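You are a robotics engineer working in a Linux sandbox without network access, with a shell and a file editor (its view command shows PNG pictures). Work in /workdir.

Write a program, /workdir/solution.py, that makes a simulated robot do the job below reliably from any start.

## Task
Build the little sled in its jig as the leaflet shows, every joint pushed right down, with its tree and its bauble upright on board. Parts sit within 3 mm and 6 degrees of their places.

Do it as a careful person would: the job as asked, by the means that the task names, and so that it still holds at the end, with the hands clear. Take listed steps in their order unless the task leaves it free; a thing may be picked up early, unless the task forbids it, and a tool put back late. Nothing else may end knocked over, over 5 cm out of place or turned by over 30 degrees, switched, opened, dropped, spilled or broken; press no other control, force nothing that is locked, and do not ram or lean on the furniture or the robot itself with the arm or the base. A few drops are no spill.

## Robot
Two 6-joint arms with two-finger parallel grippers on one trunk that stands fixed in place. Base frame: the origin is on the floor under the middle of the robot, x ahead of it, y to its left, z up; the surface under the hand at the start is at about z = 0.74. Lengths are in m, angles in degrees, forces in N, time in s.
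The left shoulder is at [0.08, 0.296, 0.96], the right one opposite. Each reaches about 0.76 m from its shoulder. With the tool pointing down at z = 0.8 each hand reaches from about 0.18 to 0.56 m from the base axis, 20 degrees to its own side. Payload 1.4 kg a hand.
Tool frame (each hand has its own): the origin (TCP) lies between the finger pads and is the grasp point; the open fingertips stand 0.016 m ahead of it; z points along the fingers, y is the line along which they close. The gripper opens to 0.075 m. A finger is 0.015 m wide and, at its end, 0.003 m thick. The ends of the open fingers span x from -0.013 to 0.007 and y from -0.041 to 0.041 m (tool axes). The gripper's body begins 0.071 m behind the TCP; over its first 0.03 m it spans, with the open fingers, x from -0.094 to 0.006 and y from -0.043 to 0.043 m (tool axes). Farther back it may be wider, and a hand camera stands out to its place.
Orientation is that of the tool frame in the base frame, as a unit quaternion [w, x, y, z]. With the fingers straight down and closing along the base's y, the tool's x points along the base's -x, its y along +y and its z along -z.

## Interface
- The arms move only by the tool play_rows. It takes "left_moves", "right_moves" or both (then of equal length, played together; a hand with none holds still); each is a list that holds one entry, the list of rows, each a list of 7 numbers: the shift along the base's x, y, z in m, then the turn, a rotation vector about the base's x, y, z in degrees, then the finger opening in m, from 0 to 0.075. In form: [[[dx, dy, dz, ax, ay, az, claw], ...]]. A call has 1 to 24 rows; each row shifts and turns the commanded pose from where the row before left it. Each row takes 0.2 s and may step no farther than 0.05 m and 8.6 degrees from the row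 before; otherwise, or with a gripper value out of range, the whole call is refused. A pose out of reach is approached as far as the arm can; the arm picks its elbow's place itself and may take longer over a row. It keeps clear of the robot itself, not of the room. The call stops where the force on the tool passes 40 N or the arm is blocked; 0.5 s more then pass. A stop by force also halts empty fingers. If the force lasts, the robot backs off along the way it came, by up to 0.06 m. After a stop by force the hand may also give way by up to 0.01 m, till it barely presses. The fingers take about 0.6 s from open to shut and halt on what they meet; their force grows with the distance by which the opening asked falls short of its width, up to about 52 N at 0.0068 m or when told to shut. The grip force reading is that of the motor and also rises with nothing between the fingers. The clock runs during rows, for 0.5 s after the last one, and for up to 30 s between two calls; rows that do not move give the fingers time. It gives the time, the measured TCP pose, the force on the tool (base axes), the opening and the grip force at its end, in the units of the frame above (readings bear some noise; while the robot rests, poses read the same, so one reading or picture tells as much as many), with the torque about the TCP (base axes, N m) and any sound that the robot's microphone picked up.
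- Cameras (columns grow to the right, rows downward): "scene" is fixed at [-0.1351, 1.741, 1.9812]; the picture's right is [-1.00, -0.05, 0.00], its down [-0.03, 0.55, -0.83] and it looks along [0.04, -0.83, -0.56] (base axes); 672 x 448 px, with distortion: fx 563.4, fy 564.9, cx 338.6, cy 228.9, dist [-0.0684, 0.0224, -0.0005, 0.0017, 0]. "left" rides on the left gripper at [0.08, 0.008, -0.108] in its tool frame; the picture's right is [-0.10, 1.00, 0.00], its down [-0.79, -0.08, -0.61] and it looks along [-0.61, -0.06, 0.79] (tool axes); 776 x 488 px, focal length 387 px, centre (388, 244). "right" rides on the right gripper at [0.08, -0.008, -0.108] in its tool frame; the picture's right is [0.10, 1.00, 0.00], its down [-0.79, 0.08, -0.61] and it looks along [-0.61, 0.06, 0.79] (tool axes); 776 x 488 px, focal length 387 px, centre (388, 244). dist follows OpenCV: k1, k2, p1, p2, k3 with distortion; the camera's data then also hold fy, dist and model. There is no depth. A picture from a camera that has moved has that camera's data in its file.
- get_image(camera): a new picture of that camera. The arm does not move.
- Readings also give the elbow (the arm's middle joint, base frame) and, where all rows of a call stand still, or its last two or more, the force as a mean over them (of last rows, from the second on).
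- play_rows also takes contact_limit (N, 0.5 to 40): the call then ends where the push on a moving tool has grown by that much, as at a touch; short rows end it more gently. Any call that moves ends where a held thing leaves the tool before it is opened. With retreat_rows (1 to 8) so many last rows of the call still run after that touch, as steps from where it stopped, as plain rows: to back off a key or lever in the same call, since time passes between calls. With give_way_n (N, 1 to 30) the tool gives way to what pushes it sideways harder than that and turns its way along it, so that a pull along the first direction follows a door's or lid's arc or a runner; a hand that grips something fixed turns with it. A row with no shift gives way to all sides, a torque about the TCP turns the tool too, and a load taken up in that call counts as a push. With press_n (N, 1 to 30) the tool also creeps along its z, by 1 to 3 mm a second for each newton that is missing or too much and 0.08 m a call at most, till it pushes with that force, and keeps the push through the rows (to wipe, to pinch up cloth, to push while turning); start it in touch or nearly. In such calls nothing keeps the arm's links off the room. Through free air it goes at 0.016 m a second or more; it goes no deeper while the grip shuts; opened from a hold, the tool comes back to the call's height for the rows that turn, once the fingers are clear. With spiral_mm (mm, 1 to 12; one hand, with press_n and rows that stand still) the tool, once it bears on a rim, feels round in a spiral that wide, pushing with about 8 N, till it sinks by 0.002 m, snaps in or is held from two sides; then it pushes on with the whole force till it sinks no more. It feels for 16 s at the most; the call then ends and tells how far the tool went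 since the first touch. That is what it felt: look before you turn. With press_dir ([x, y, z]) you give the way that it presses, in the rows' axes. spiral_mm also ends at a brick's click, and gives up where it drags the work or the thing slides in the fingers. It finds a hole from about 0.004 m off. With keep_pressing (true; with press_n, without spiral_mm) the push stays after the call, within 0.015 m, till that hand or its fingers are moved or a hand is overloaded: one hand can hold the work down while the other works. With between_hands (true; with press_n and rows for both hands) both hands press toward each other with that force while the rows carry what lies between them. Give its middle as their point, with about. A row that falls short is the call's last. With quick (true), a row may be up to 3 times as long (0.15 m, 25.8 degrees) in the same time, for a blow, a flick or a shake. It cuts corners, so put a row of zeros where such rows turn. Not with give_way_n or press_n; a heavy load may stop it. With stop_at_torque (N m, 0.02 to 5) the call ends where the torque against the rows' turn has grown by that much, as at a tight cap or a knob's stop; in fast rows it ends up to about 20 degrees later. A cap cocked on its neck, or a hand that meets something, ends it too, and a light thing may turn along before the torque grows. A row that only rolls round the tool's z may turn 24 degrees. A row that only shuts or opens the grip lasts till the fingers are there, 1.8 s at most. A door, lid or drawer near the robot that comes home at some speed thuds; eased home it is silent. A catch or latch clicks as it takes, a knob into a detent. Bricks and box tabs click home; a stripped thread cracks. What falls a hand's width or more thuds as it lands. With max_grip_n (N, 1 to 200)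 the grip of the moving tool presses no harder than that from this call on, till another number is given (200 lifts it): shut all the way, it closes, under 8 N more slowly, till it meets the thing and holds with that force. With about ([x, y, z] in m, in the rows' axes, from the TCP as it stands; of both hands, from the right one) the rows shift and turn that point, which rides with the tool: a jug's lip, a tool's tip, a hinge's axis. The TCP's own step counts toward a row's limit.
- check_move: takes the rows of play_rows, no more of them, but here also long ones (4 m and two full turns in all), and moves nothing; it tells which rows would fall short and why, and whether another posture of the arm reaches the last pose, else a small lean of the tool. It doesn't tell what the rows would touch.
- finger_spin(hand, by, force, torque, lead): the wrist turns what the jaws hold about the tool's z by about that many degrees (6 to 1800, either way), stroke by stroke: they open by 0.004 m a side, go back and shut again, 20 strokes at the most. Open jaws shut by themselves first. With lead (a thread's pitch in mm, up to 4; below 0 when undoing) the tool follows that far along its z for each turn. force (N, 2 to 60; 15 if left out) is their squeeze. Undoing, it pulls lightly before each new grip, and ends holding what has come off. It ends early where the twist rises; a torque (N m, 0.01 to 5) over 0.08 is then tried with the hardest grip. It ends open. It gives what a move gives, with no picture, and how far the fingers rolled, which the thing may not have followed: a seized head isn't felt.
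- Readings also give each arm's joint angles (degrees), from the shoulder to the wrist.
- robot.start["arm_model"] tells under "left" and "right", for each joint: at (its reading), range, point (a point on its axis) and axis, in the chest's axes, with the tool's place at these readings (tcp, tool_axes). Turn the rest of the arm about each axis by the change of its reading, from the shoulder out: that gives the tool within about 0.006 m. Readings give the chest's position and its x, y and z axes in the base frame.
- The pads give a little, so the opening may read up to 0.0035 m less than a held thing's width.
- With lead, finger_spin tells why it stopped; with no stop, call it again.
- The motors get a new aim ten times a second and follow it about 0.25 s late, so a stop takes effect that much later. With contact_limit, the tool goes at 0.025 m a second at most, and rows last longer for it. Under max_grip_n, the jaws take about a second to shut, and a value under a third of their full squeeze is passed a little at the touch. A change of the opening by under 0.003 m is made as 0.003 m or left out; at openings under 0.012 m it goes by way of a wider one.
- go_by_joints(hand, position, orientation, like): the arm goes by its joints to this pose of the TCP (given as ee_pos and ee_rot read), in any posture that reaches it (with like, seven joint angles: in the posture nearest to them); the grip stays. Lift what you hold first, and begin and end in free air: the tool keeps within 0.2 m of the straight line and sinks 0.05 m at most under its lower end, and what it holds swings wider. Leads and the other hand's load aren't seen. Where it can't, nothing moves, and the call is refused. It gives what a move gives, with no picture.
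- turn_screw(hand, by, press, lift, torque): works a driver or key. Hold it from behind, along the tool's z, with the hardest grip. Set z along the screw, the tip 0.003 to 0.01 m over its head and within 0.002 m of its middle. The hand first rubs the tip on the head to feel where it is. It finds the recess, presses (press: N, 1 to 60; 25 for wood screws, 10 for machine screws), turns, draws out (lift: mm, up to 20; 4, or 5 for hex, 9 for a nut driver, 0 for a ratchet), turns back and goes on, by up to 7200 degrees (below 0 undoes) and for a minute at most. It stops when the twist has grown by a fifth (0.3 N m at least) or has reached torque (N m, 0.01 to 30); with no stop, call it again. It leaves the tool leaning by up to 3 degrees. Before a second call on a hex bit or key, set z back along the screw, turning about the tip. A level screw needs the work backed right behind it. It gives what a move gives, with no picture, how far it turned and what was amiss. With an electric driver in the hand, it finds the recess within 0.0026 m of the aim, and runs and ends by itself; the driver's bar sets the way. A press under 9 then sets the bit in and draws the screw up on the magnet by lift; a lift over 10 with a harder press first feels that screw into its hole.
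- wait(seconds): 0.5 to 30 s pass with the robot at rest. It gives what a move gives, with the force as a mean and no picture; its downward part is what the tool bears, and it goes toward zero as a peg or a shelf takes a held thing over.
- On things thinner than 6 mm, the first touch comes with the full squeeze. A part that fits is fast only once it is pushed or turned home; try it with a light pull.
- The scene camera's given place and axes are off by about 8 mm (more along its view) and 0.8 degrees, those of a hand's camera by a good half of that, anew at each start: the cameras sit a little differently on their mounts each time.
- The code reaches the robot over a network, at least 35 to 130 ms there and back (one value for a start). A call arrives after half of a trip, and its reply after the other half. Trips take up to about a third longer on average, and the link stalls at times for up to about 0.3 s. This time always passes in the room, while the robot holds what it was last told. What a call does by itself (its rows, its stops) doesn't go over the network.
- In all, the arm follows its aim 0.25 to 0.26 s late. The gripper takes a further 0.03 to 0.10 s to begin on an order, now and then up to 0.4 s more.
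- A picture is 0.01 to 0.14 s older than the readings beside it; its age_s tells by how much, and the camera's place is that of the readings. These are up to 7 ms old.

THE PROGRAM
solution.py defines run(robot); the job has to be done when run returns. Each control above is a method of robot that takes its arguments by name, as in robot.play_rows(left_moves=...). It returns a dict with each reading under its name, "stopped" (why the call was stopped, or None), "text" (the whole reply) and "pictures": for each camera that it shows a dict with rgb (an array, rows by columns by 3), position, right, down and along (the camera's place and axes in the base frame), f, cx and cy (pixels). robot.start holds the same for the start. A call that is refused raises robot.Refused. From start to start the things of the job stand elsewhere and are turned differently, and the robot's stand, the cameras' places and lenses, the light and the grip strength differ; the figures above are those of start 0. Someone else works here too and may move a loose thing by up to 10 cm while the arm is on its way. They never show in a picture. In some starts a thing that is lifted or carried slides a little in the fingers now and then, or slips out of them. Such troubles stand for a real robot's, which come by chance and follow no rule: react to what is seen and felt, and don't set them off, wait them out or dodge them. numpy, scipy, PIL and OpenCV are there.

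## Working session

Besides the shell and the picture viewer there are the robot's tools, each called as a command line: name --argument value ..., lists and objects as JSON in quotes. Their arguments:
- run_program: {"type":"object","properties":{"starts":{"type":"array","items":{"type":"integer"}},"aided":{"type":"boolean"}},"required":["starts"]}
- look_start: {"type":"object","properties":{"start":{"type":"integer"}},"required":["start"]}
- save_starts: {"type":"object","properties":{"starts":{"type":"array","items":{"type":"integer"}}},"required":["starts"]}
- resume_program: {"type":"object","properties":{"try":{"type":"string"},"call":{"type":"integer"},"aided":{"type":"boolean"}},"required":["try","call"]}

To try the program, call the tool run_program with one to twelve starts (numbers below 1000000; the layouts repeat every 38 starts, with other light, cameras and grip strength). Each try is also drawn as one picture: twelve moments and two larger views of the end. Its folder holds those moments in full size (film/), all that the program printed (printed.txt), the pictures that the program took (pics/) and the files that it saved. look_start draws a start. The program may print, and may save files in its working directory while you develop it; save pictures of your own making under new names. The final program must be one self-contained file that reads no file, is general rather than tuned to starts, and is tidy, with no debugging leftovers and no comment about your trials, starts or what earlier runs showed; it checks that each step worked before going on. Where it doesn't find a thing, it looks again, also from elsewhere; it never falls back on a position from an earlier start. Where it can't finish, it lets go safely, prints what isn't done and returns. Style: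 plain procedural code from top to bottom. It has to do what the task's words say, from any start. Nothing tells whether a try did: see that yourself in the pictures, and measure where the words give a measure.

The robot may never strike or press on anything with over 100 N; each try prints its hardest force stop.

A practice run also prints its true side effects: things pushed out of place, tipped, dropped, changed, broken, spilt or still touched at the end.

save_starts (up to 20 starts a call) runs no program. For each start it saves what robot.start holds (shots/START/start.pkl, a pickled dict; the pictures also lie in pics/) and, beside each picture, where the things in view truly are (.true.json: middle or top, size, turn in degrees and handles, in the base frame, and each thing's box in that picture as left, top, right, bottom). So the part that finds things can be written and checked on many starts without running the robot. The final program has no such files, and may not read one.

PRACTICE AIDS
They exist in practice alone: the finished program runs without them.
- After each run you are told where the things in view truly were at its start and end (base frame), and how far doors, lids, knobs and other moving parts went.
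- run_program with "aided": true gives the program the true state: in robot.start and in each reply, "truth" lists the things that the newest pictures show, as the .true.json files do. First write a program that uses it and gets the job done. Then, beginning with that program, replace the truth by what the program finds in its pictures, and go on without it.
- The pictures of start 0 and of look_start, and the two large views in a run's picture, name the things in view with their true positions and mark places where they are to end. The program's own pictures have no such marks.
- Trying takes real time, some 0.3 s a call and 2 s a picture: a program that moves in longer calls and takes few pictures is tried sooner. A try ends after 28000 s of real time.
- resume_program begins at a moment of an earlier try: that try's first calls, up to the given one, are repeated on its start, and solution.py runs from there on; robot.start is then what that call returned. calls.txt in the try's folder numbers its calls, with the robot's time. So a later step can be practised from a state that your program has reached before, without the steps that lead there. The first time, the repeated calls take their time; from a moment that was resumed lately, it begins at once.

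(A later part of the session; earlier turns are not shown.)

run_program --starts '[38,40,41,43,46,48,49,69]'

```text
start 38: the program ran to its end; ended at 175 s after 139 calls; force stops 0; side effects: none; picture: runs/049_start38/film.png
truly, at the start (base frame, m): sled runner middle [0.454, 0.29, 0.778], turned -87.0 degrees; sled runner middle [0.457, 0.245, 0.778], turned -87.0 degrees; cross bearer middle [0.328, 0.129, 0.756], turned -152.0 degrees; cross bearer middle [0.649, 0.284, 0.756], turned 66.0 degrees; backrest middle [0.524, 0.376, 0.784], turned -87.0 degrees; narrow slat middle [0.444, -0.049, 0.756], turned -96.0 degrees; narrow slat middle [0.431, -0.169, 0.756], turned -96.0 degrees; wide slat middle [0.438, -0.109, 0.756], turned -96.0 degrees; tow bar middle [0.672, -0.061, 0.748], turned -69.0 degrees; small bauble middle [0.634, -0.077, 0.772], turned 40.0 degrees; mini yarn tree middle [0.567, -0.213, 0.75], turned 5.0 degrees; green mailer left front ear middle [0.355, -0.413, 0.741], turned to -0.0 degrees (shut 90.0, open 0.0); green mailer front wall middle [0.353, -0.53, 0.741], turned to -0.0 degrees (shut 90.0, open 0.0); green mailer left outer wall middle [0.425, -0.395, 0.741], turned to -0.0 degrees (shut 90.0, open 0.0); green mailer left wall top middle [0.425, -0.36, 0.741], turned to -0.0 degrees (shut 90.0, open 0.0); green mailer middle [0.425, -0.53, 0.741], turned -90.0 degrees
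truly, at the end (base frame, m): sled runner middle [0.507, 0.17, 0.782], turned -90.0 degrees; sled runner middle [0.507, 0.09, 0.782], turned -90.0 degrees; cross bearer middle [0.328, 0.129, 0.756], turned -152.0 degrees; cross bearer middle [0.649, 0.284, 0.756], turned 66.0 degrees; backrest middle [0.524, 0.376, 0.784], turned -87.0 degrees; narrow slat middle [0.444, -0.049, 0.756], turned -96.0 degrees; narrow slat middle [0.431, -0.169, 0.756], turned -96.0 degrees; wide slat middle [0.438, -0.109, 0.756], turned -96.0 degrees; tow bar middle [0.672, -0.061, 0.748], turned -69.0 degrees; small bauble middle [0.634, -0.077, 0.772], turned 40.0 degrees; mini yarn tree middle [0.567, -0.213, 0.75], turned 5.0 degrees; green mailer left front ear middle [0.355, -0.413, 0.741], turned to -0.0 degrees (shut 90.0, open 0.0); green mailer front wall middle [0.353, -0.53, 0.741], turned to -0.0 degrees (shut 90.0, open 0.0); green mailer left outer wall middle [0.425, -0.395, 0.741], turned to -0.0 degrees (shut 90.0, open 0.0); green mailer left wall top middle [0.425, -0.36, 0.741], turned to -0.0 degrees (shut 90.0, open 0.0); green mailer left inner wall middle [0.425, -0.326, 0.741], turned to -0.0 degrees (shut 90.0, open 0.0)
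truly, parts that move: green mailer left front ear turns from 90 (shut) to 0 (open) degrees: -0 at the start, -0 to -0 on the way, -0 at the end; green mailer front wall turns from 90 (shut) to 0 (open) degrees: -0 at the start, -0 to -0 on the way, -0 at the end; green mailer left outer wall turns from 90 (shut) to 0 (open) degrees: -0 at the start, -0 to -0 on the way, -0 at the end; green mailer left wall top turns from 90 (shut) to 0 (open) degrees: -0 at the start, -0 to -0 on the way, -0 at the end; green mailer left inner wall turns from 90 (shut) to 0 (open) degrees: -0 at the start, -0 to -0 on the way, -0 at the end; green mailer left back ear turns from 90 (shut) to 0 (open) degrees: 0 at the start, 0 to 0 on the way, 0 at the end; green mailer left lid wing turns from 90 (shut) to 0 (open) degrees: 0 at the start, 0 to 0 on the way, 0 at the end
leaflet 0.89 rack 0.76/63s orna 0.99/81s wide 0.87/75s narr 0.88/14s narr 0.88/14s slat 0.91/1s runn 0.87/2s runn 0.86/2s back 0.91/1s bear 0.87/93s bear 0.79/90s tow  0.81/10s baub 0.57/4s tree 0.83/21s

start 40: the program ran to its end; ended at 1395 s after 1269 calls; force stops 2, the hardest at 46 N; side effects: none; picture: runs/049_start40/film.png
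truly, at the start (base frame, m): sled runner middle [0.418, 0.279, 0.778], turned -89.0 degrees; sled runner middle [0.419, 0.234, 0.778], turned -89.0 degrees; cross bearer middle [0.263, 0.197, 0.756], turned -107.0 degrees; cross bearer middle [0.412, 0.361, 0.76], turned -89.0 degrees; backrest middle [0.492, 0.362, 0.784], turned -89.0 degrees; narrow slat middle [0.338, -0.03, 0.756], turned -98.0 degrees; narrow slat middle [0.322, -0.149, 0.756], turned -98.0 degrees; wide slat middle [0.33, -0.09, 0.756], turned -98.0 degrees; tow bar middle [0.597, 0.296, 0.748], turned -85.0 degrees; small bauble middle [0.55, -0.118, 0.772], turned 165.0 degrees; mini yarn tree middle [0.48, -0.195, 0.777], turned 122.0 degrees; green mailer left front ear middle [0.305, -0.413, 0.741], turned to -0.0 degrees (shut 90.0, open 0.0); green mailer left outer wall middle [0.375, -0.395, 0.741], turned to -0.0 degrees (shut 90.0, open 0.0); green mailer left wall top middle [0.375, -0.36, 0.741], turned to -0.0 degrees (shut 90.0, open 0.0); green mailer left inner wall middle [0.375, -0.326, 0.741], turned to -0.0 degrees (shut 90.0, open 0.0); green mailer front wall middle [0.303, -0.53, 0.741], turned to -0.0 degrees (shut 90.0, open 0.0)
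truly, at the end (base frame, m): sled runner middle [0.457, 0.171, 0.782], turned -90.0 degrees; sled runner middle [0.457, 0.091, 0.782], turned -90.0 degrees; cross bearer middle [0.417, 0.131, 0.794], turned -90.0 degrees; backrest middle [0.559, 0.131, 0.818], turned -90.0 degrees; narrow slat middle [0.47, 0.089, 0.804], turned -90.0 degrees; narrow slat middle [0.47, 0.173, 0.804], turned -90.0 degrees; wide slat middle [0.47, 0.131, 0.803], turned -90.0 degrees; tow bar middle [0.355, 0.132, 0.806], turned -90.0 degrees; small bauble middle [0.304, -0.247, 0.758], turned -112.0 degrees; mini yarn tree middle [0.442, 0.131, 0.834], turned 122.0 degrees; green mailer left front ear middle [0.309, -0.412, 0.742], turned to 0.0 degrees (shut 90.0, open 0.0); green mailer left outer wall middle [0.38, -0.396, 0.742], turned to -0.0 degrees (shut 90.0, open 0.0); green mailer left wall top middle [0.38, -0.361, 0.742], turned to 0.7 degrees (shut 90.0, open 0.0); green mailer front wall middle [0.305, -0.529, 0.742], turned to 0.1 degrees (shut 90.0, open 0.0); green mailer left inner wall middle [0.381, -0.327, 0.742], turned to -0.0 degrees (shut 90.0, open 0.0); green mailer middle [0.377, -0.531, 0.742], turned -91.0 degrees
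truly, parts that move: green mailer left front ear turns from 90 (shut) to 0 (open) degrees: -0 at the start, -0 to -0 on the way, 0 at the end; green mailer left outer wall turns from 90 (shut) to 0 (open) degrees: -0 at the start, -0.1 to -0 on the way, -0 at the end; green mailer left wall top turns from 90 (shut) to 0 (open) degrees: -0 at the start, -0 to 0.7 on the way, 0.7 at the end; green mailer left inner wall turns from 90 (shut) to 0 (open) degrees: -0 at the start, -0 to -0 on the way, -0 at the end; green mailer front wall turns from 90 (shut) to 0 (open) degrees: -0 at the start, -0 to 0.1 on the way, 0.1 at the end; green mailer left back ear turns from 90 (shut) to 0 (open) degrees: 0 at the start, 0 to 0 on the way, 0 at the end; green mailer left lid wing turns from 90 (shut) to 0 (open) degrees: 0 at the start, 0 to 0 on the way, 0 at the end
leaflet 0.93 rack 0.76/62s orna 0.99/72s wide 0.89/68s narr 0.94/12s narr 0.90/12s slat 0.90/1s runn 0.91/2s runn 0.87/2s back 0.93/1s bear 0.92/2s bear 0.81/84s tow  0.91/10s baub 0.63/4s tree 0.88/32s

start 41: the program ran to its end; ended at 1835 s after 1577 calls; force stops 1, the hardest at 46 N; side effects: none; picture: runs/049_start41/film.png
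truly, at the start (base frame, m): sled runner middle [0.459, 0.228, 0.778], turned -94.0 degrees; sled runner middle [0.456, 0.183, 0.778], turned -94.0 degrees; cross bearer middle [0.313, 0.247, 0.756], turned 91.0 degrees; cross bearer middle [0.46, 0.31, 0.76], turned -94.0 degrees; backrest middle [0.539, 0.305, 0.784], turned -94.0 degrees; narrow slat middle [0.393, -0.106, 0.756], turned -103.0 degrees; narrow slat middle [0.366, -0.223, 0.756], turned -103.0 degrees; wide slat middle [0.379, -0.165, 0.756], turned -103.0 degrees; tow bar middle [0.58, -0.176, 0.748], turned 94.0 degrees; small bauble middle [0.635, -0.161, 0.772], turned 156.0 degrees; mini yarn tree middle [0.583, -0.274, 0.777], turned 8.0 degrees; green mailer left front ear middle [0.305, -0.463, 0.741], turned to -0.0 degrees (shut 90.0, open 0.0); green mailer left outer wall middle [0.375, -0.445, 0.741], turned to -0.0 degrees (shut 90.0, open 0.0); green mailer left wall top middle [0.375, -0.41, 0.741], turned to -0.0 degrees (shut 90.0, open 0.0); green mailer left inner wall middle [0.375, -0.376, 0.741], turned to -0.0 degrees (shut 90.0, open 0.0); green mailer front wall middle [0.303, -0.58, 0.741], turned to -0.0 degrees (shut 90.0, open 0.0)
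truly, at the end (base frame, m): sled runner middle [0.457, 0.119, 0.782], turned -90.0 degrees; sled runner middle [0.457, 0.04, 0.782], turned -90.0 degrees; cross bearer middle [0.417, 0.079, 0.794], turned 90.0 degrees; cross bearer middle [0.522, 0.079, 0.795], turned -90.0 degrees; backrest middle [0.559, 0.079, 0.818], turned -90.0 degrees; narrow slat middle [0.47, 0.037, 0.804], turned -90.0 degrees; narrow slat middle [0.47, 0.121, 0.804], turned -90.0 degrees; wide slat middle [0.47, 0.079, 0.804], turned -90.0 degrees; tow bar middle [0.355, 0.079, 0.804], turned 90.0 degrees; small bauble middle [0.426, 0.51, 0.768], turned -86.0 degrees; mini yarn tree middle [0.442, 0.079, 0.834], turned 59.0 degrees; green mailer left front ear middle [0.305, -0.463, 0.741], turned to -0.0 degrees (shut 90.0, open 0.0); green mailer left wall top middle [0.375, -0.41, 0.741], turned to -0.0 degrees (shut 90.0, open 0.0); green mailer left outer wall middle [0.375, -0.445, 0.741], turned to -0.0 degrees (shut 90.0, open 0.0); green mailer left inner wall middle [0.375, -0.376, 0.741], turned to -0.0 degrees (shut 90.0, open 0.0); clear dome middle [0.387, 0.581, 0.777], turned -90.0 degrees
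truly, parts that move: green mailer left front ear turns from 90 (shut) to 0 (open) degrees: -0 at the start, -0 to -0 on the way, -0 at the end; green mailer left outer wall turns from 90 (shut) to 0 (open) degrees: -0 at the start, -0 to -0 on the way, -0 at the end; green mailer left wall top turns from 90 (shut) to 0 (open) degrees: -0 at the start, -0 to -0 on the way, -0 at the end; green mailer left inner wall turns from 90 (shut) to 0 (open) degrees: -0 at the start, -0 to -0 on the way, -0 at the end; green mailer front wall turns from 90 (shut) to 0 (open) degrees: -0 at the start, -0 to -0 on the way, -0 at the end; green mailer left back ear turns from 90 (shut) to 0 (open) degrees: 0 at the start, 0 to 0 on the way, 0 at the end; green mailer left lid wing turns from 90 (shut) to 0 (open) degrees: 0 at the start, 0 to 0 on the way, 0 at the end
leaflet 0.91 rack 0.73/66s orna 0.99/73s wide 0.88/89s narr 0.91/13s narr 0.86/14s slat 0.94/1s runn 0.86/2s runn 0.86/2s back 0.94/1s bear 0.88/2s bear 0.85/79s tow  0.85/9s baub 0.60/3s tree 0.88/27s

start 43: the program ran to its end; ended at 650 s after 685 calls; force stops 0; side effects: none; picture: runs/049_start43/film.png
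truly, at the start (base frame, m): sled runner middle [0.518, 0.235, 0.778], turned -95.0 degrees; sled runner middle [0.514, 0.191, 0.778], turned -95.0 degrees; cross bearer middle [0.349, 0.226, 0.756], turned 99.0 degrees; cross bearer middle [0.521, 0.317, 0.76], turned -95.0 degrees; backrest middle [0.6, 0.31, 0.784], turned -95.0 degrees; narrow slat middle [0.366, -0.053, 0.756], turned -98.0 degrees; narrow slat middle [0.348, -0.172, 0.756], turned -98.0 degrees; wide slat middle [0.357, -0.112, 0.756], turned -98.0 degrees; tow bar middle [0.66, -0.25, 0.748], turned 180.0 degrees; small bauble middle [0.617, -0.108, 0.772], turned 11.0 degrees; mini yarn tree middle [0.418, -0.264, 0.777], turned -12.0 degrees; slat rest middle [0.357, -0.112, 0.746], turned -98.0 degrees; clear dome middle [0.387, 0.58, 0.777], turned -90.0 degrees; ornament rack middle [0.522, -0.12, 0.748], turned -90.0 degrees; green mailer left inner wall middle [0.375, -0.376, 0.741], turned to -0.0 degrees (shut 90.0, open 0.0); name board middle [0.537, 0.54, 0.763], turned -90.0 degrees
truly, at the end (base frame, m): sled runner middle [0.457, 0.119, 0.782], turned -90.0 degrees; sled runner middle [0.457, 0.039, 0.782], turned -90.0 degrees; cross bearer middle [0.522, 0.079, 0.794], turned 90.0 degrees; cross bearer middle [0.418, 0.079, 0.795], turned 90.0 degrees; backrest middle [0.6, 0.31, 0.784], turned -95.0 degrees; narrow slat middle [0.47, 0.037, 0.804], turned -90.0 degrees; narrow slat middle [0.47, 0.121, 0.804], turned -90.0 degrees; wide slat middle [0.47, 0.079, 0.804], turned -90.0 degrees; tow bar middle [0.66, -0.25, 0.748], turned 180.0 degrees; small bauble middle [0.617, -0.108, 0.772], turned 11.0 degrees; mini yarn tree middle [0.418, -0.264, 0.777], turned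 -12.0 degrees; green mailer left front ear middle [0.305, -0.463, 0.741], turned to -0.0 degrees (shut 90.0, open 0.0); green mailer left wall top middle [0.375, -0.41, 0.741], turned to -0.0 degrees (shut 90.0, open 0.0); green mailer left outer wall middle [0.375, -0.445, 0.741], turned to -0.0 degrees (shut 90.0, open 0.0); green mailer left inner wall middle [0.375, -0.376, 0.741], turned to -0.0 degrees (shut 90.0, open 0.0); clear dome middle [0.387, 0.58, 0.777], turned -90.0 degrees
truly, parts that move: green mailer left inner wall turns from 90 (shut) to 0 (open) degrees: -0 at the start, -0 to -0 on the way, -0 at the end; green mailer left front ear turns from 90 (shut) to 0 (open) degrees: -0 at the start, -0 to -0 on the way, -0 at the end; green mailer left wall top turns from 90 (shut) to 0 (open) degrees: -0 at the start, -0 to -0 on the way, -0 at the end; green mailer left outer wall turns from 90 (shut) to 0 (open) degrees: -0 at the start, -0 to -0 on the way, -0 at the end; green mailer left back ear turns from 90 (shut) to 0 (open) degrees: 0 at the start, 0 to 0 on the way, 0 at the end; green mailer left lid wing turns from 90 (shut) to 0 (open) degrees: 0 at the start, 0 to 0 on the way, 0 at the end; green mailer front wall turns from 90 (shut) to 0 (open) degrees: -0 at the start, -0 to -0 on the way, -0 at the end
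leaflet 0.91 rack 0.72/68s orna 0.99/78s wide 0.82/93s narr 0.87/14s narr 0.83/13s slat 0.91/1s runn 0.88/2s runn 0.86/2s back 0.89/1s bear 0.90/2s bear 0.85/83s tow  0.85/11s baub 0.60/4s tree 0.88/19s

start 46: the program ran to its end; ended at 286 s after 245 calls; force stops 0; side effects: none; picture: runs/049_start46/film.png
truly, at the start (base frame, m): sled runner middle [0.387, 0.295, 0.778], turned -90.0 degrees; sled runner middle [0.387, 0.25, 0.778], turned -90.0 degrees; cross bearer middle [0.293, 0.214, 0.756], turned -174.0 degrees; cross bearer middle [0.335, 0.474, 0.756], turned 24.0 degrees; backrest middle [0.462, 0.377, 0.784], turned -90.0 degrees; narrow slat middle [0.286, 0.03, 0.756], turned -89.0 degrees; narrow slat middle [0.287, -0.09, 0.756], turned -89.0 degrees; wide slat middle [0.287, -0.03, 0.756], turned -89.0 degrees; tow bar middle [0.579, 0.15, 0.748], turned 63.0 degrees; small bauble middle [0.577, 0.079, 0.772], turned -85.0 degrees; mini yarn tree middle [0.44, -0.232, 0.777], turned 161.0 degrees; green mailer left outer wall middle [0.325, -0.395, 0.741], turned to -0.0 degrees (shut 90.0, open 0.0); green mailer left wall top middle [0.325, -0.36, 0.741], turned to -0.0 degrees (shut 90.0, open 0.0); green mailer left front ear middle [0.255, -0.413, 0.741], turned to -0.0 degrees (shut 90.0, open 0.0); green mailer left inner wall middle [0.325, -0.326, 0.741], turned to -0.0 degrees (shut 90.0, open 0.0); green mailer left back ear middle [0.395, -0.413, 0.741], turned to 0.0 degrees (shut 90.0, open 0.0)
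truly, at the end (base frame, m): sled runner middle [0.407, 0.17, 0.782], turned -90.0 degrees; sled runner middle [0.407, 0.09, 0.782], turned -90.0 degrees; cross bearer middle [0.293, 0.214, 0.756], turned -174.0 degrees; cross bearer middle [0.473, 0.13, 0.794], turned -90.0 degrees; backrest middle [0.462, 0.377, 0.784], turned -90.0 degrees; narrow slat middle [0.286, 0.03, 0.756], turned -89.0 degrees; narrow slat middle [0.287, -0.09, 0.756], turned -89.0 degrees; wide slat middle [0.287, -0.03, 0.756], turned -89.0 degrees; tow bar middle [0.579, 0.15, 0.748], turned 63.0 degrees; small bauble middle [0.577, 0.079, 0.772], turned -85.0 degrees; mini yarn tree middle [0.44, -0.232, 0.777], turned 161.0 degrees; green mailer left outer wall middle [0.325, -0.395, 0.741], turned to -0.0 degrees (shut 90.0, open 0.0); green mailer left front ear middle [0.255, -0.413, 0.741], turned to -0.0 degrees (shut 90.0, open 0.0); green mailer left wall top middle [0.325, -0.36, 0.741], turned to -0.0 degrees (shut 90.0, open 0.0); green mailer left inner wall middle [0.325, -0.326, 0.741], turned to -0.0 degrees (shut 90.0, open 0.0); green mailer left back ear middle [0.395, -0.413, 0.741], turned to 0.0 degrees (shut 90.0, open 0.0)
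truly, parts that move: green mailer left outer wall turns from 90 (shut) to 0 (open) degrees: -0 at the start, -0 to -0 on the way, -0 at the end; green mailer left wall top turns from 90 (shut) to 0 (open) degrees: -0 at the start, -0 to -0 on the way, -0 at the end; green mailer left front ear turns from 90 (shut) to 0 (open) degrees: -0 at the start, -0 to -0 on the way, -0 at the end; green mailer left inner wall turns from 90 (shut) to 0 (open) degrees: -0 at the start, -0 to -0 on the way, -0 at the end; green mailer left back ear turns from 90 (shut) to 0 (open) degrees: 0 at the start, 0 to 0 on the way, 0 at the end; green mailer left lid wing turns from 90 (shut) to 0 (open) degrees: 0 at the start, 0 to 0 on the way, 0 at the end; green mailer front wall turns from 90 (shut) to 0 (open) degrees: -0 at the start, -0 to -0 on the way, -0 at the end; green mailer back wall turns from 90 (shut) to 0 (open) degrees: -0 at the start, -0 to -0 on the way, -0 at the end
leaflet 0.84 rack 0.77/58s orna 0.97/72s wide 0.85/65s narr 0.85/12s narr 0.83/12s slat 0.86/1s runn 0.80/2s runn 0.76/149s back 0.85/1s bear 0.71/77s bear 0.58/60s tow  0.86/3s baub 0.36/1s tree 0.87/9s

start 48: the program ran to its end; ended at 256 s after 243 calls; force stops 0; side effects: none; picture: runs/049_start48/film.png
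truly, at the start (base frame, m): sled runner middle [0.416, 0.232, 0.778], turned -97.0 degrees; sled runner middle [0.411, 0.188, 0.778], turned -97.0 degrees; cross bearer middle [0.283, 0.325, 0.744], turned 94.0 degrees; cross bearer middle [0.421, 0.314, 0.76], turned -97.0 degrees; backrest middle [0.5, 0.305, 0.784], turned -97.0 degrees; narrow slat middle [0.332, -0.077, 0.756], turned -61.0 degrees; narrow slat middle [0.391, -0.182, 0.756], turned -61.0 degrees; wide slat middle [0.361, -0.129, 0.756], turned -61.0 degrees; tow bar middle [0.429, -0.3, 0.748], turned -177.0 degrees; small bauble middle [0.624, -0.009, 0.772], turned 28.0 degrees; mini yarn tree middle [0.614, -0.102, 0.777], turned 29.0 degrees; slat rest middle [0.361, -0.129, 0.746], turned -61.0 degrees; ornament rack middle [0.522, -0.12, 0.748], turned -90.0 degrees; slotted rack middle [0.431, 0.271, 0.745], turned -97.0 degrees; green mailer left inner wall middle [0.375, -0.376, 0.741], turned to -0.0 degrees (shut 90.0, open 0.0); green mailer left wall top middle [0.375, -0.41, 0.741], turned to -0.0 degrees (shut 90.0, open 0.0)
truly, at the end (base frame, m): sled runner middle [0.457, 0.119, 0.782], turned -90.0 degrees; sled runner middle [0.456, 0.039, 0.782], turned -90.0 degrees; cross bearer middle [0.283, 0.325, 0.744], turned 94.0 degrees; cross bearer middle [0.522, 0.079, 0.794], turned 89.0 degrees; backrest middle [0.5, 0.305, 0.784], turned -96.0 degrees; narrow slat middle [0.332, -0.077, 0.756], turned -61.0 degrees; narrow slat middle [0.391, -0.182, 0.756], turned -61.0 degrees; wide slat middle [0.361, -0.129, 0.756], turned -61.0 degrees; tow bar middle [0.429, -0.3, 0.748], turned -177.0 degrees; small bauble middle [0.624, -0.009, 0.772], turned 28.0 degrees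; mini yarn tree middle [0.614, -0.102, 0.777], turned 29.0 degrees; green mailer left front ear middle [0.305, -0.463, 0.741], turned to -0.0 degrees (shut 90.0, open 0.0); green mailer left wall top middle [0.375, -0.41, 0.741], turned to -0.0 degrees (shut 90.0, open 0.0); green mailer left outer wall middle [0.375, -0.445, 0.741], turned to -0.0 degrees (shut 90.0, open 0.0); green mailer left inner wall middle [0.375, -0.376, 0.741], turned to -0.0 degrees (shut 90.0, open 0.0); clear dome middle [0.387, 0.58, 0.777], turned -90.0 degrees
truly, parts that move: green mailer left inner wall turns from 90 (shut) to 0 (open) degrees: -0 at the start, -0 to -0 on the way, -0 at the end; green mailer left wall top turns from 90 (shut) to 0 (open) degrees: -0 at the start, -0 to -0 on the way, -0 at the end; green mailer left front ear turns from 90 (shut) to 0 (open) degrees: -0 at the start, -0 to -0 on the way, -0 at the end; green mailer left outer wall turns from 90 (shut) to 0 (open) degrees: -0 at the start, -0 to -0 on the way, -0 at the end; green mailer front wall turns from 90 (shut) to 0 (open) degrees: -0 at the start, -0 to -0 on the way, -0 at the end; green mailer left back ear turns from 90 (shut) to 0 (open) degrees: 0 at the start, 0 to 0 on the way, 0 at the end; green mailer left lid wing turns from 90 (shut) to 0 (open) degrees: 0 at the start, 0 to 0 on the way, 0 at the end
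leaflet 0.9 rack 0.67/63s orna 0.99/71s wide 0.90/82s narr 0.95/12s narr 0.89/12s slat 0.91/1s runn 0.89/2s runn 0.87/2s back 0.95/1s bear 0.89/2s bear 0.86/79s tow  0.86/8s baub 0.62/4s tree 0.86/28s

start 49: the program ran to its end; ended at 1341 s after 1247 calls; force stops 0; side effects: none; picture: runs/049_start49/film.png
truly, at the start (base frame, m): sled runner middle [0.398, 0.359, 0.778], turned -90.0 degrees; sled runner middle [0.398, 0.314, 0.778], turned -90.0 degrees; cross bearer middle [0.252, 0.269, 0.756], turned -176.0 degrees; cross bearer middle [0.393, 0.441, 0.76], turned -90.0 degrees; backrest middle [0.473, 0.441, 0.784], turned -90.0 degrees; narrow slat middle [0.292, 0.014, 0.756], turned -90.0 degrees; narrow slat middle [0.293, -0.106, 0.756], turned -90.0 degrees; wide slat middle [0.293, -0.046, 0.756], turned -90.0 degrees; tow bar middle [0.238, 0.117, 0.748], turned 160.0 degrees; small bauble middle [0.511, 0.065, 0.772], turned -128.0 degrees; mini yarn tree middle [0.512, -0.115, 0.777], turned -104.0 degrees; slat rest middle [0.293, -0.046, 0.746], turned -90.0 degrees; ornament rack middle [0.438, 0.005, 0.748], turned -111.0 degrees; clear dome middle [0.337, 0.68, 0.777], turned -90.0 degrees; green mailer left inner wall middle [0.325, -0.276, 0.741], turned to -0.0 degrees (shut 90.0, open 0.0); slotted rack middle [0.408, 0.399, 0.745], turned -90.0 degrees
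truly, at the end (base frame, m): sled runner middle [0.407, 0.219, 0.782], turned -90.0 degrees; sled runner middle [0.407, 0.139, 0.782], turned -90.0 degrees; cross bearer middle [0.472, 0.179, 0.795], turned 90.0 degrees; cross bearer middle [0.367, 0.179, 0.795], turned 90.0 degrees; backrest middle [0.509, 0.178, 0.82], turned -90.0 degrees; narrow slat middle [0.42, 0.137, 0.804], turned -90.0 degrees; narrow slat middle [0.42, 0.221, 0.803], turned -90.0 degrees; wide slat middle [0.42, 0.179, 0.804], turned -90.0 degrees; tow bar middle [0.304, 0.179, 0.804], turned 90.0 degrees; small bauble middle [0.44, 0.18, 0.836], turned 1.0 degrees; mini yarn tree middle [0.392, 0.18, 0.834], turned -52.0 degrees; green mailer middle [0.325, -0.48, 0.741], turned -90.0 degrees; green mailer front wall middle [0.253, -0.48, 0.741], turned to -0.0 degrees (shut 90.0, open 0.0); green mailer left front ear middle [0.255, -0.363, 0.741], turned to -0.0 degrees (shut 90.0, open 0.0); green mailer left outer wall middle [0.325, -0.345, 0.741], turned to -0.0 degrees (shut 90.0, open 0.0); slotted rack middle [0.408, 0.399, 0.745], turned -90.0 degrees
truly, parts that move: green mailer left inner wall turns from 90 (shut) to 0 (open) degrees: -0 at the start, -0 to -0 on the way, -0 at the end; green mailer front wall turns from 90 (shut) to 0 (open) degrees: -0 at the start, -0 to -0 on the way, -0 at the end; green mailer left outer wall turns from 90 (shut) to 0 (open) degrees: -0 at the start, -0 to -0 on the way, -0 at the end; green mailer left back ear turns from 90 (shut) to 0 (open) degrees: 0 at the start, 0 to 0 on the way, 0 at the end; green mailer left wall top turns from 90 (shut) to 0 (open) degrees: -0 at the start, -0 to -0 on the way, -0 at the end; green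 mailer left front ear turns from 90 (shut) to 0 (open) degrees: -0 at the start, -0 to -0 on the way, -0 at the end; green mailer left lid wing turns from 90 (shut) to 0 (open) degrees: 0 at the start, 0 to 0 on the way, 0 at the end; green mailer back wall turns from 90 (shut) to 0 (open) degrees: -0 at the start, -0 to -0 on the way, -0 at the end
leaflet 0.96 rack 0.72/50s orna 0.99/56s wide 0.88/47s narr 0.90/10s narr 0.87/10s slat 0.89/1s runn 0.87/2s runn 0.87/2s back 0.89/1s bear 0.85/1s bear 0.80/61s tow  0.89/8s baub 0.50/4s tree 0.85/37s

start 69: the program ran to its end; ended at 1141 s after 1018 calls; force stops 0; side effects: sledge bauble is still touched; picture: runs/049_start69/film.png
truly, at the start (base frame, m): sled runner middle [0.568, -0.149, 0.778], turned -144.0 degrees; sled runner middle [0.532, -0.175, 0.778], turned -144.0 degrees; cross bearer middle [0.483, 0.044, 0.756], turned 53.0 degrees; cross bearer middle [0.631, -0.096, 0.76], turned -144.0 degrees; backrest middle [0.679, -0.161, 0.784], turned -144.0 degrees; narrow slat middle [0.34, -0.291, 0.756], turned -134.0 degrees; narrow slat middle [0.256, -0.376, 0.756], turned -134.0 degrees; wide slat middle [0.298, -0.333, 0.756], turned -134.0 degrees; tow bar middle [0.452, -0.61, 0.748], turned -59.0 degrees; small bauble middle [0.446, -0.457, 0.772], turned -106.0 degrees; mini yarn tree middle [0.397, -0.52, 0.777], turned -162.0 degrees; green mailer left lid wing middle [0.106, -0.694, 0.741], turned to 0.0 degrees (shut 90.0, open 0.0); green mailer left back ear middle [0.058, -0.642, 0.741], turned to 0.0 degrees (shut 90.0, open 0.0); green mailer lid middle [0.026, -0.776, 0.741], turned to -0.0 degrees (shut 90.0, open 0.0); green mailer tuck flap middle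 [0.074, -0.823, 0.741], turned to -0.0 degrees (shut 90.0, open 0.0); green mailer back wall middle [-0.023, -0.726, 0.741], turned to -0.0 degrees (shut 90.0, open 0.0)
truly, at the end (base frame, m): sled runner middle [0.478, -0.238, 0.782], turned -135.0 degrees; sled runner middle [0.422, -0.295, 0.782], turned -135.0 degrees; cross bearer middle [0.423, -0.238, 0.795], turned 45.0 degrees; cross bearer middle [0.497, -0.312, 0.794], turned -135.0 degrees; backrest middle [0.523, -0.338, 0.818], turned -135.0 degrees; narrow slat middle [0.43, -0.305, 0.804], turned -135.0 degrees; narrow slat middle [0.489, -0.245, 0.803], turned -135.0 degrees; wide slat middle [0.46, -0.275, 0.804], turned -135.0 degrees; tow bar middle [0.378, -0.193, 0.805], turned 45.0 degrees; small bauble middle [0.303, -0.42, 0.967], turned -56.0 degrees; mini yarn tree middle [0.441, -0.255, 0.834], turned -97.0 degrees; ornament rack middle [0.355, -0.454, 0.748], turned -135.0 degrees; slat rest middle [0.298, -0.333, 0.746], turned -134.0 degrees; green mailer left back ear middle [0.058, -0.642, 0.741], turned to 0.0 degrees (shut 90.0, open 0.0); green mailer left lid wing middle [0.106, -0.694, 0.741], turned to 0.0 degrees (shut 90.0, open 0.0); leaflet middle [0.714, -0.442, 0.873], turned -138.0 degrees
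truly, parts that move: green mailer left lid wing turns from 90 (shut) to 0 (open) degrees: 0 at the start, 0 to 0 on the way, 0 at the end; green mailer left back ear turns from 90 (shut) to 0 (open) degrees: 0 at the start, 0 to 0 on the way, 0 at the end; green mailer lid turns from 90 (shut) to 0 (open) degrees: -0 at the start, -0 to -0 on the way, -0 at the end; green mailer tuck flap turns from 90 (shut) to 0 (open) degrees: -0 at the start, -0 to -0 on the way, -0 at the end; green mailer back wall turns from 90 (shut) to 0 (open) degrees: -0 at the start, -0 to -0 on the way, -0 at the end; green mailer left inner wall turns from 90 (shut) to 0 (open) degrees: -0 at the start, -0 to -0 on the way, -0 at the end
leaflet 0.86 rack 0.74/65s orna 0.98/76s wide 0.89/84s narr 0.87/11s narr 0.86/10s slat 0.89/1s runn 0.89/2s runn 0.88/2s back 0.72/29s bear 0.83/1s bear 0.85/91s tow  0.81/7s baub 0.57/5s tree 0.82/19s
```

```bash
cd /workdir && python3 dev/n.py 49
```

```text
== 049_start38 32 survey 587 jig [520.9 130.4 0.1] missing [] | 32 runn:l1 F6 | 86 runn:l1 F6 | 136 bear:NONE 139 FIN [bearer not fitted, bearer not fitted, wide slat not fitted, narrow slat not fitted, narrow slat not fi
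== 049_start40 32 survey 489 jig [480.5 129.7 -0.1] missing [] | 32 runn:l1 F6 | 77 runn:l1 F7 | 133 bear:l2 F28 | 221 bear:l1 d20 F28 h0.3 | 351 wide:l1 F8 | 427 narr:l1 F8 | 500 narr:l2 F15 | 592 back:l2 F18 | 711 tow :l6 F12 | 785 tree:r2 f8 d36 F20 h5.7 953 FAULT [] [narrow slat 1, narrow slat 2, tow bar] 962 FAULT [] [narrow slat 1, narrow slat 2, tow bar] | 962 narrow slat 1 again ('left', '1.7') F8 1013 FAULT [] [tow bar] | 1013 tow bar again ('left', '1.0') F10 1055 FAULT [] [tow bar] | 1055 baub:r4 1078 TROUBLE badly held | 1096 baub:l4 1113 TROUBLE blocked | 1113 baub:r4 1117 TROUBLE moved 1123 SEARCH [-43.4 -7.2 -0.3 63.6 29.7 -58.8] 0.591 | 1123 baub:r(rest)16 | 1159 baub:r12 1163 TROUBLE moved 1169 SEARCH [1.7 -12.7 -1.1 -18.8 -76.4 -62.5] 0.591 | 1169 baub:r8 1187 TROUBLE blocked | 1187 baub:r13 1201 TROUBLE blocked | 1201 baub:r(rest)16 | 1236 baub:r(rest)17 1269 FIN [bauble not fitted] 3113
== 049_start41 32 survey 533 jig [466.5 80.0 -0.1] missing [] | 32 runn:l1 f5 F6 | 88 runn:l1 F6 | 132 bear:l2 F28 | 215 bear:l1 d21 F28 h0.1 343 FAULT [] [bearer 1] 349 FAULT [] [bearer 1] | 349 bearer 1 again ('left', '1.6') F6 399 FAULT [] [bearer 2] | 399 bearer 2 again ('left', '0.8') F28 492 FAULT [] [bearer 1] | 492 wide:l3 F12 | 558 narr:l2 562 TROUBLE moved 569 SEARCH [0.2 0.2 -6.2 -39.7 -175.5 -0.2] 0.9 | 569 narr:l2 F8 | 644 narr:r4 647 TROUBLE moved 653 SEARCH [-0.1 1.6 -6.8 -175.4 39.8 0.5] 0.874 | 653 narr:r4 F6 | 703 back:l2 d16 F28 h8.9 816 FAULT [backrest] [wide slat, narrow slat 1] 823 FAULT [backrest] [wide slat, narrow slat 1] | 823 backrest again ('left', '3.5') d14 F28 h9.1 916 FAULT [backrest] [wide slat, narrow slat 1] | 916 backrest again ('left', '3.9') d15 F28 h-1.0 990 FAULT [] [narrow slat 1] | 990 tow :r3 f5 F15 | 1088 tree:r1 F20 | 1170 baub:r3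 1192 TROUBLE badly held | 1215 baub:r5 1254 TROUBLE blocked | 1254 baub:r6 1258 TROUBLE moved 1263 SEARCH [-15.1 -59.9 0.1 171.2 -18.1 -46.1] 0.509 | 1263 baub:r9 1273 TROUBLE blocked | 1273 baub:r(rest)17 | 1311 baub:r11 1315 TROUBLE moved 1321 SEARCH [1.6 -14.2 -4.7 -1.4 66.4 27.4] 0.582 | 1321 baub:r9 d36 F2 h2.1 1490 FAULT [] [bauble] | 1490 baub:l1 F2 1541 FAULT [] [bauble] | 1541 baub:l1 1546 TROUBLE moved 1575 SEARCH False 0.288 | 1575 baub:NONE 1577 FIN [bauble came off] 3729
== 049_start43 32 survey 550 jig [468.7 81.0 0.1] missing [] | 32 runn:l1 F6 | 87 runn:l1 F6 | 138 bear:l1 d16 F28 h5.4 | 232 bear:l2 d21 F28 h-0.1 356 FAULT [] [bearer 2] 362 FAULT [] [bearer 2] | 362 bearer 2 again ('left', '1.7') F26 | 454 wide:l1 F12 | 541 narr:l2 F6 | 613 narr:l3 F10 | 683 back:NONE 685 FIN [backrest not fitted, tow bar not fitted, tree not fitted, bauble not fitted] 1754
== 049_start46 32 survey 605 jig [417.3 133.2 1.3] missing [bearer 2, bauble] | 32 runn:l0 F6 | 75 runn:l1 f8 F6 | 137 bear:l1 F28 | 243 bear:NONE 245 FIN [bearer not fitted, wide slat not fitted, narrow slat not fitted, narrow slat not fitted, backrest not 
== 049_start48 32 survey 527 jig [468.1 76.2 -0.2] missing [] | 32 runn:l1 F6 | 80 runn:l1 F6 | 123 bear:l2 F28 | 240 bear:NONE 243 FIN [bearer not fitted, wide slat not fitted, narrow slat not fitted, narrow slat not fitted, backrest not 
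== 049_start49 32 survey 413 jig [421.2 188.8 0.1] missing [] | 32 runn:l0 F6 | 78 runn:l1 f9 F6 | 147 bear:l1 F28 | 212 bear:l2 F28 | 330 wide:l1 F12 | 421 narr:l1 F10 | 506 narr:l1 F10 | 576 back:l0 d14 F22 h-1.1 688 FAULT [] [wide slat, narrow slat 2] 695 FAULT [] [wide slat, narrow slat 2] | 695 wide slat again ('left', '2.2') F18 768 FAULT [] [backrest] | 768 backrest again ('left', '1.1') F6 805 FAULT [] [narrow slat 2] | 805 tow :l3 d10 F15 h-0.8 | 876 tree:r3 d15 F20 h1.6 992 FAULT [] [backrest, tree] 1000 FAULT [] [backrest, tree] | 1000 backrest again ('left', '1.1') F6 1036 FAULT [] [tree, backrest] | 1036 tree again ('left', '1.0') F20 1114 FAULT [] [backrest] | 1114 baub:l1 F2 1174 FAULT [] [backrest] | 1174 backrest again ('left', '1.1') F6 1209 FAULT [] [backrest] | 1209 backrest again ('left', '1.1') F6 1245 FAULT [] [bauble, backrest] 1247 FIN [bauble does not sit right, backrest does not sit right] 2970
== 049_start69 32 survey 546 jig [460.8 -275.6 -45.2] missing [] | 32 runn:r1 F6 | 86 runn:r3 F7 | 141 bear:r4 F28 | 226 bear:r2 F18 | 314 wide:r1 F10 | 370 narr:r1 F10 | 430 narr:r1 F12 | 497 back:r4 d15 F26 h-1.0 579 FAULT [] [narrow slat 1] 585 FAULT [] [narrow slat 1] | 585 narrow slat 1 again ('right', '1.5') F6 618 FAULT [] [narrow slat 2] | 618 narrow slat 2 again ('right', '1.6') F6 654 FAULT [] [narrow slat 1] | 654 tow :r2 d11 F15 h-0.8 | 732 tree:r0 748 TROUBLE missed 754 SEARCH [29.2 -37.8 17.8 -53.2 -103.0 83.9] 0.759 | 754 tree:r9 F20 838 FAULT [] [narrow slat 2] 845 FAULT [] [narrow slat 1, narrow slat 2] | 845 narrow slat 1 again ('right', '1.4') F6 880 FAULT [] [tow bar] | 880 tow bar again ('right', '0.9') d2 F6 h-0.8 912 FAULT [] [narrow slat 2] | 912 baub:r1 d3 F2 h-2.3 972 FAULT [] [narrow slat 2, bauble] | 972 narrow slat 2 again ('left',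 '17.6') F6 1010 FAULT [] [narrow slat 1, bauble] | 1010 narrow slat 1 again None 1016 FAULT [] [bauble, narrow slat 1] 1018 FIN [bauble does not sit right, narrow slat 1 does not sit right] 2579
```

```bash
cd /workdir && ls && wc -l src/*.py && cat build.py && ls runs | tail -20
```

```text
build.py
dev
exp
pics
runs
shots
solution.py
src
src_v8
start0
tab.py
tab2.py
   316 src/p1_shapes.py
   251 src/p2_vision.py
   238 src/p3_arms.py
   157 src/p4_routes.py
   135 src/p5_grasps.py
   277 src/p6_find.py
   135 src/p7_survey.py
   355 src/p8_hands.py
   181 src/p9_job.py
  2045 total
import sys,glob
parts=sorted(glob.glob('/workdir/src/p*.py'))
s=''.join(open(p).read() if i==0 else '\n'+open(p).read() for i,p in enumerate(parts))
for extra in sys.argv[1:]: s+='\n'+open(extra).read()
open('/workdir/solution.py','w').write(s)
compile(s,'solution.py','exec'); print(len(s.splitlines()),'lines')

import dis,builtins,types
code=compile(s,'solution.py','exec'); used=set(); made=set(dir(builtins))
def walk(c,top):
    for i in dis.get_instructions(c):
        if i.opname in('LOAD_GLOBAL','LOAD_NAME'): used.add(i.argval)
        if i.opname in('STORE_NAME','STORE_GLOBAL'): made.add(i.argval)
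    for k in c.co_consts:
        if isinstance(k,types.CodeType): walk(k,False)
walk(code,True)
print('undefined:',sorted(used-made)); print('unused:',sorted(made-used-set(dir(builtins))) if len(sys.argv)==1 else '')
040_start0
041_start11
042_start11
043_start15
043_start2
043_start3
043_start8
044_start0
045_start0
046_start0
047_start8
048_start11
049_start38
049_start40
049_start41
049_start43
049_start46
049_start48
049_start49
049_start69
```

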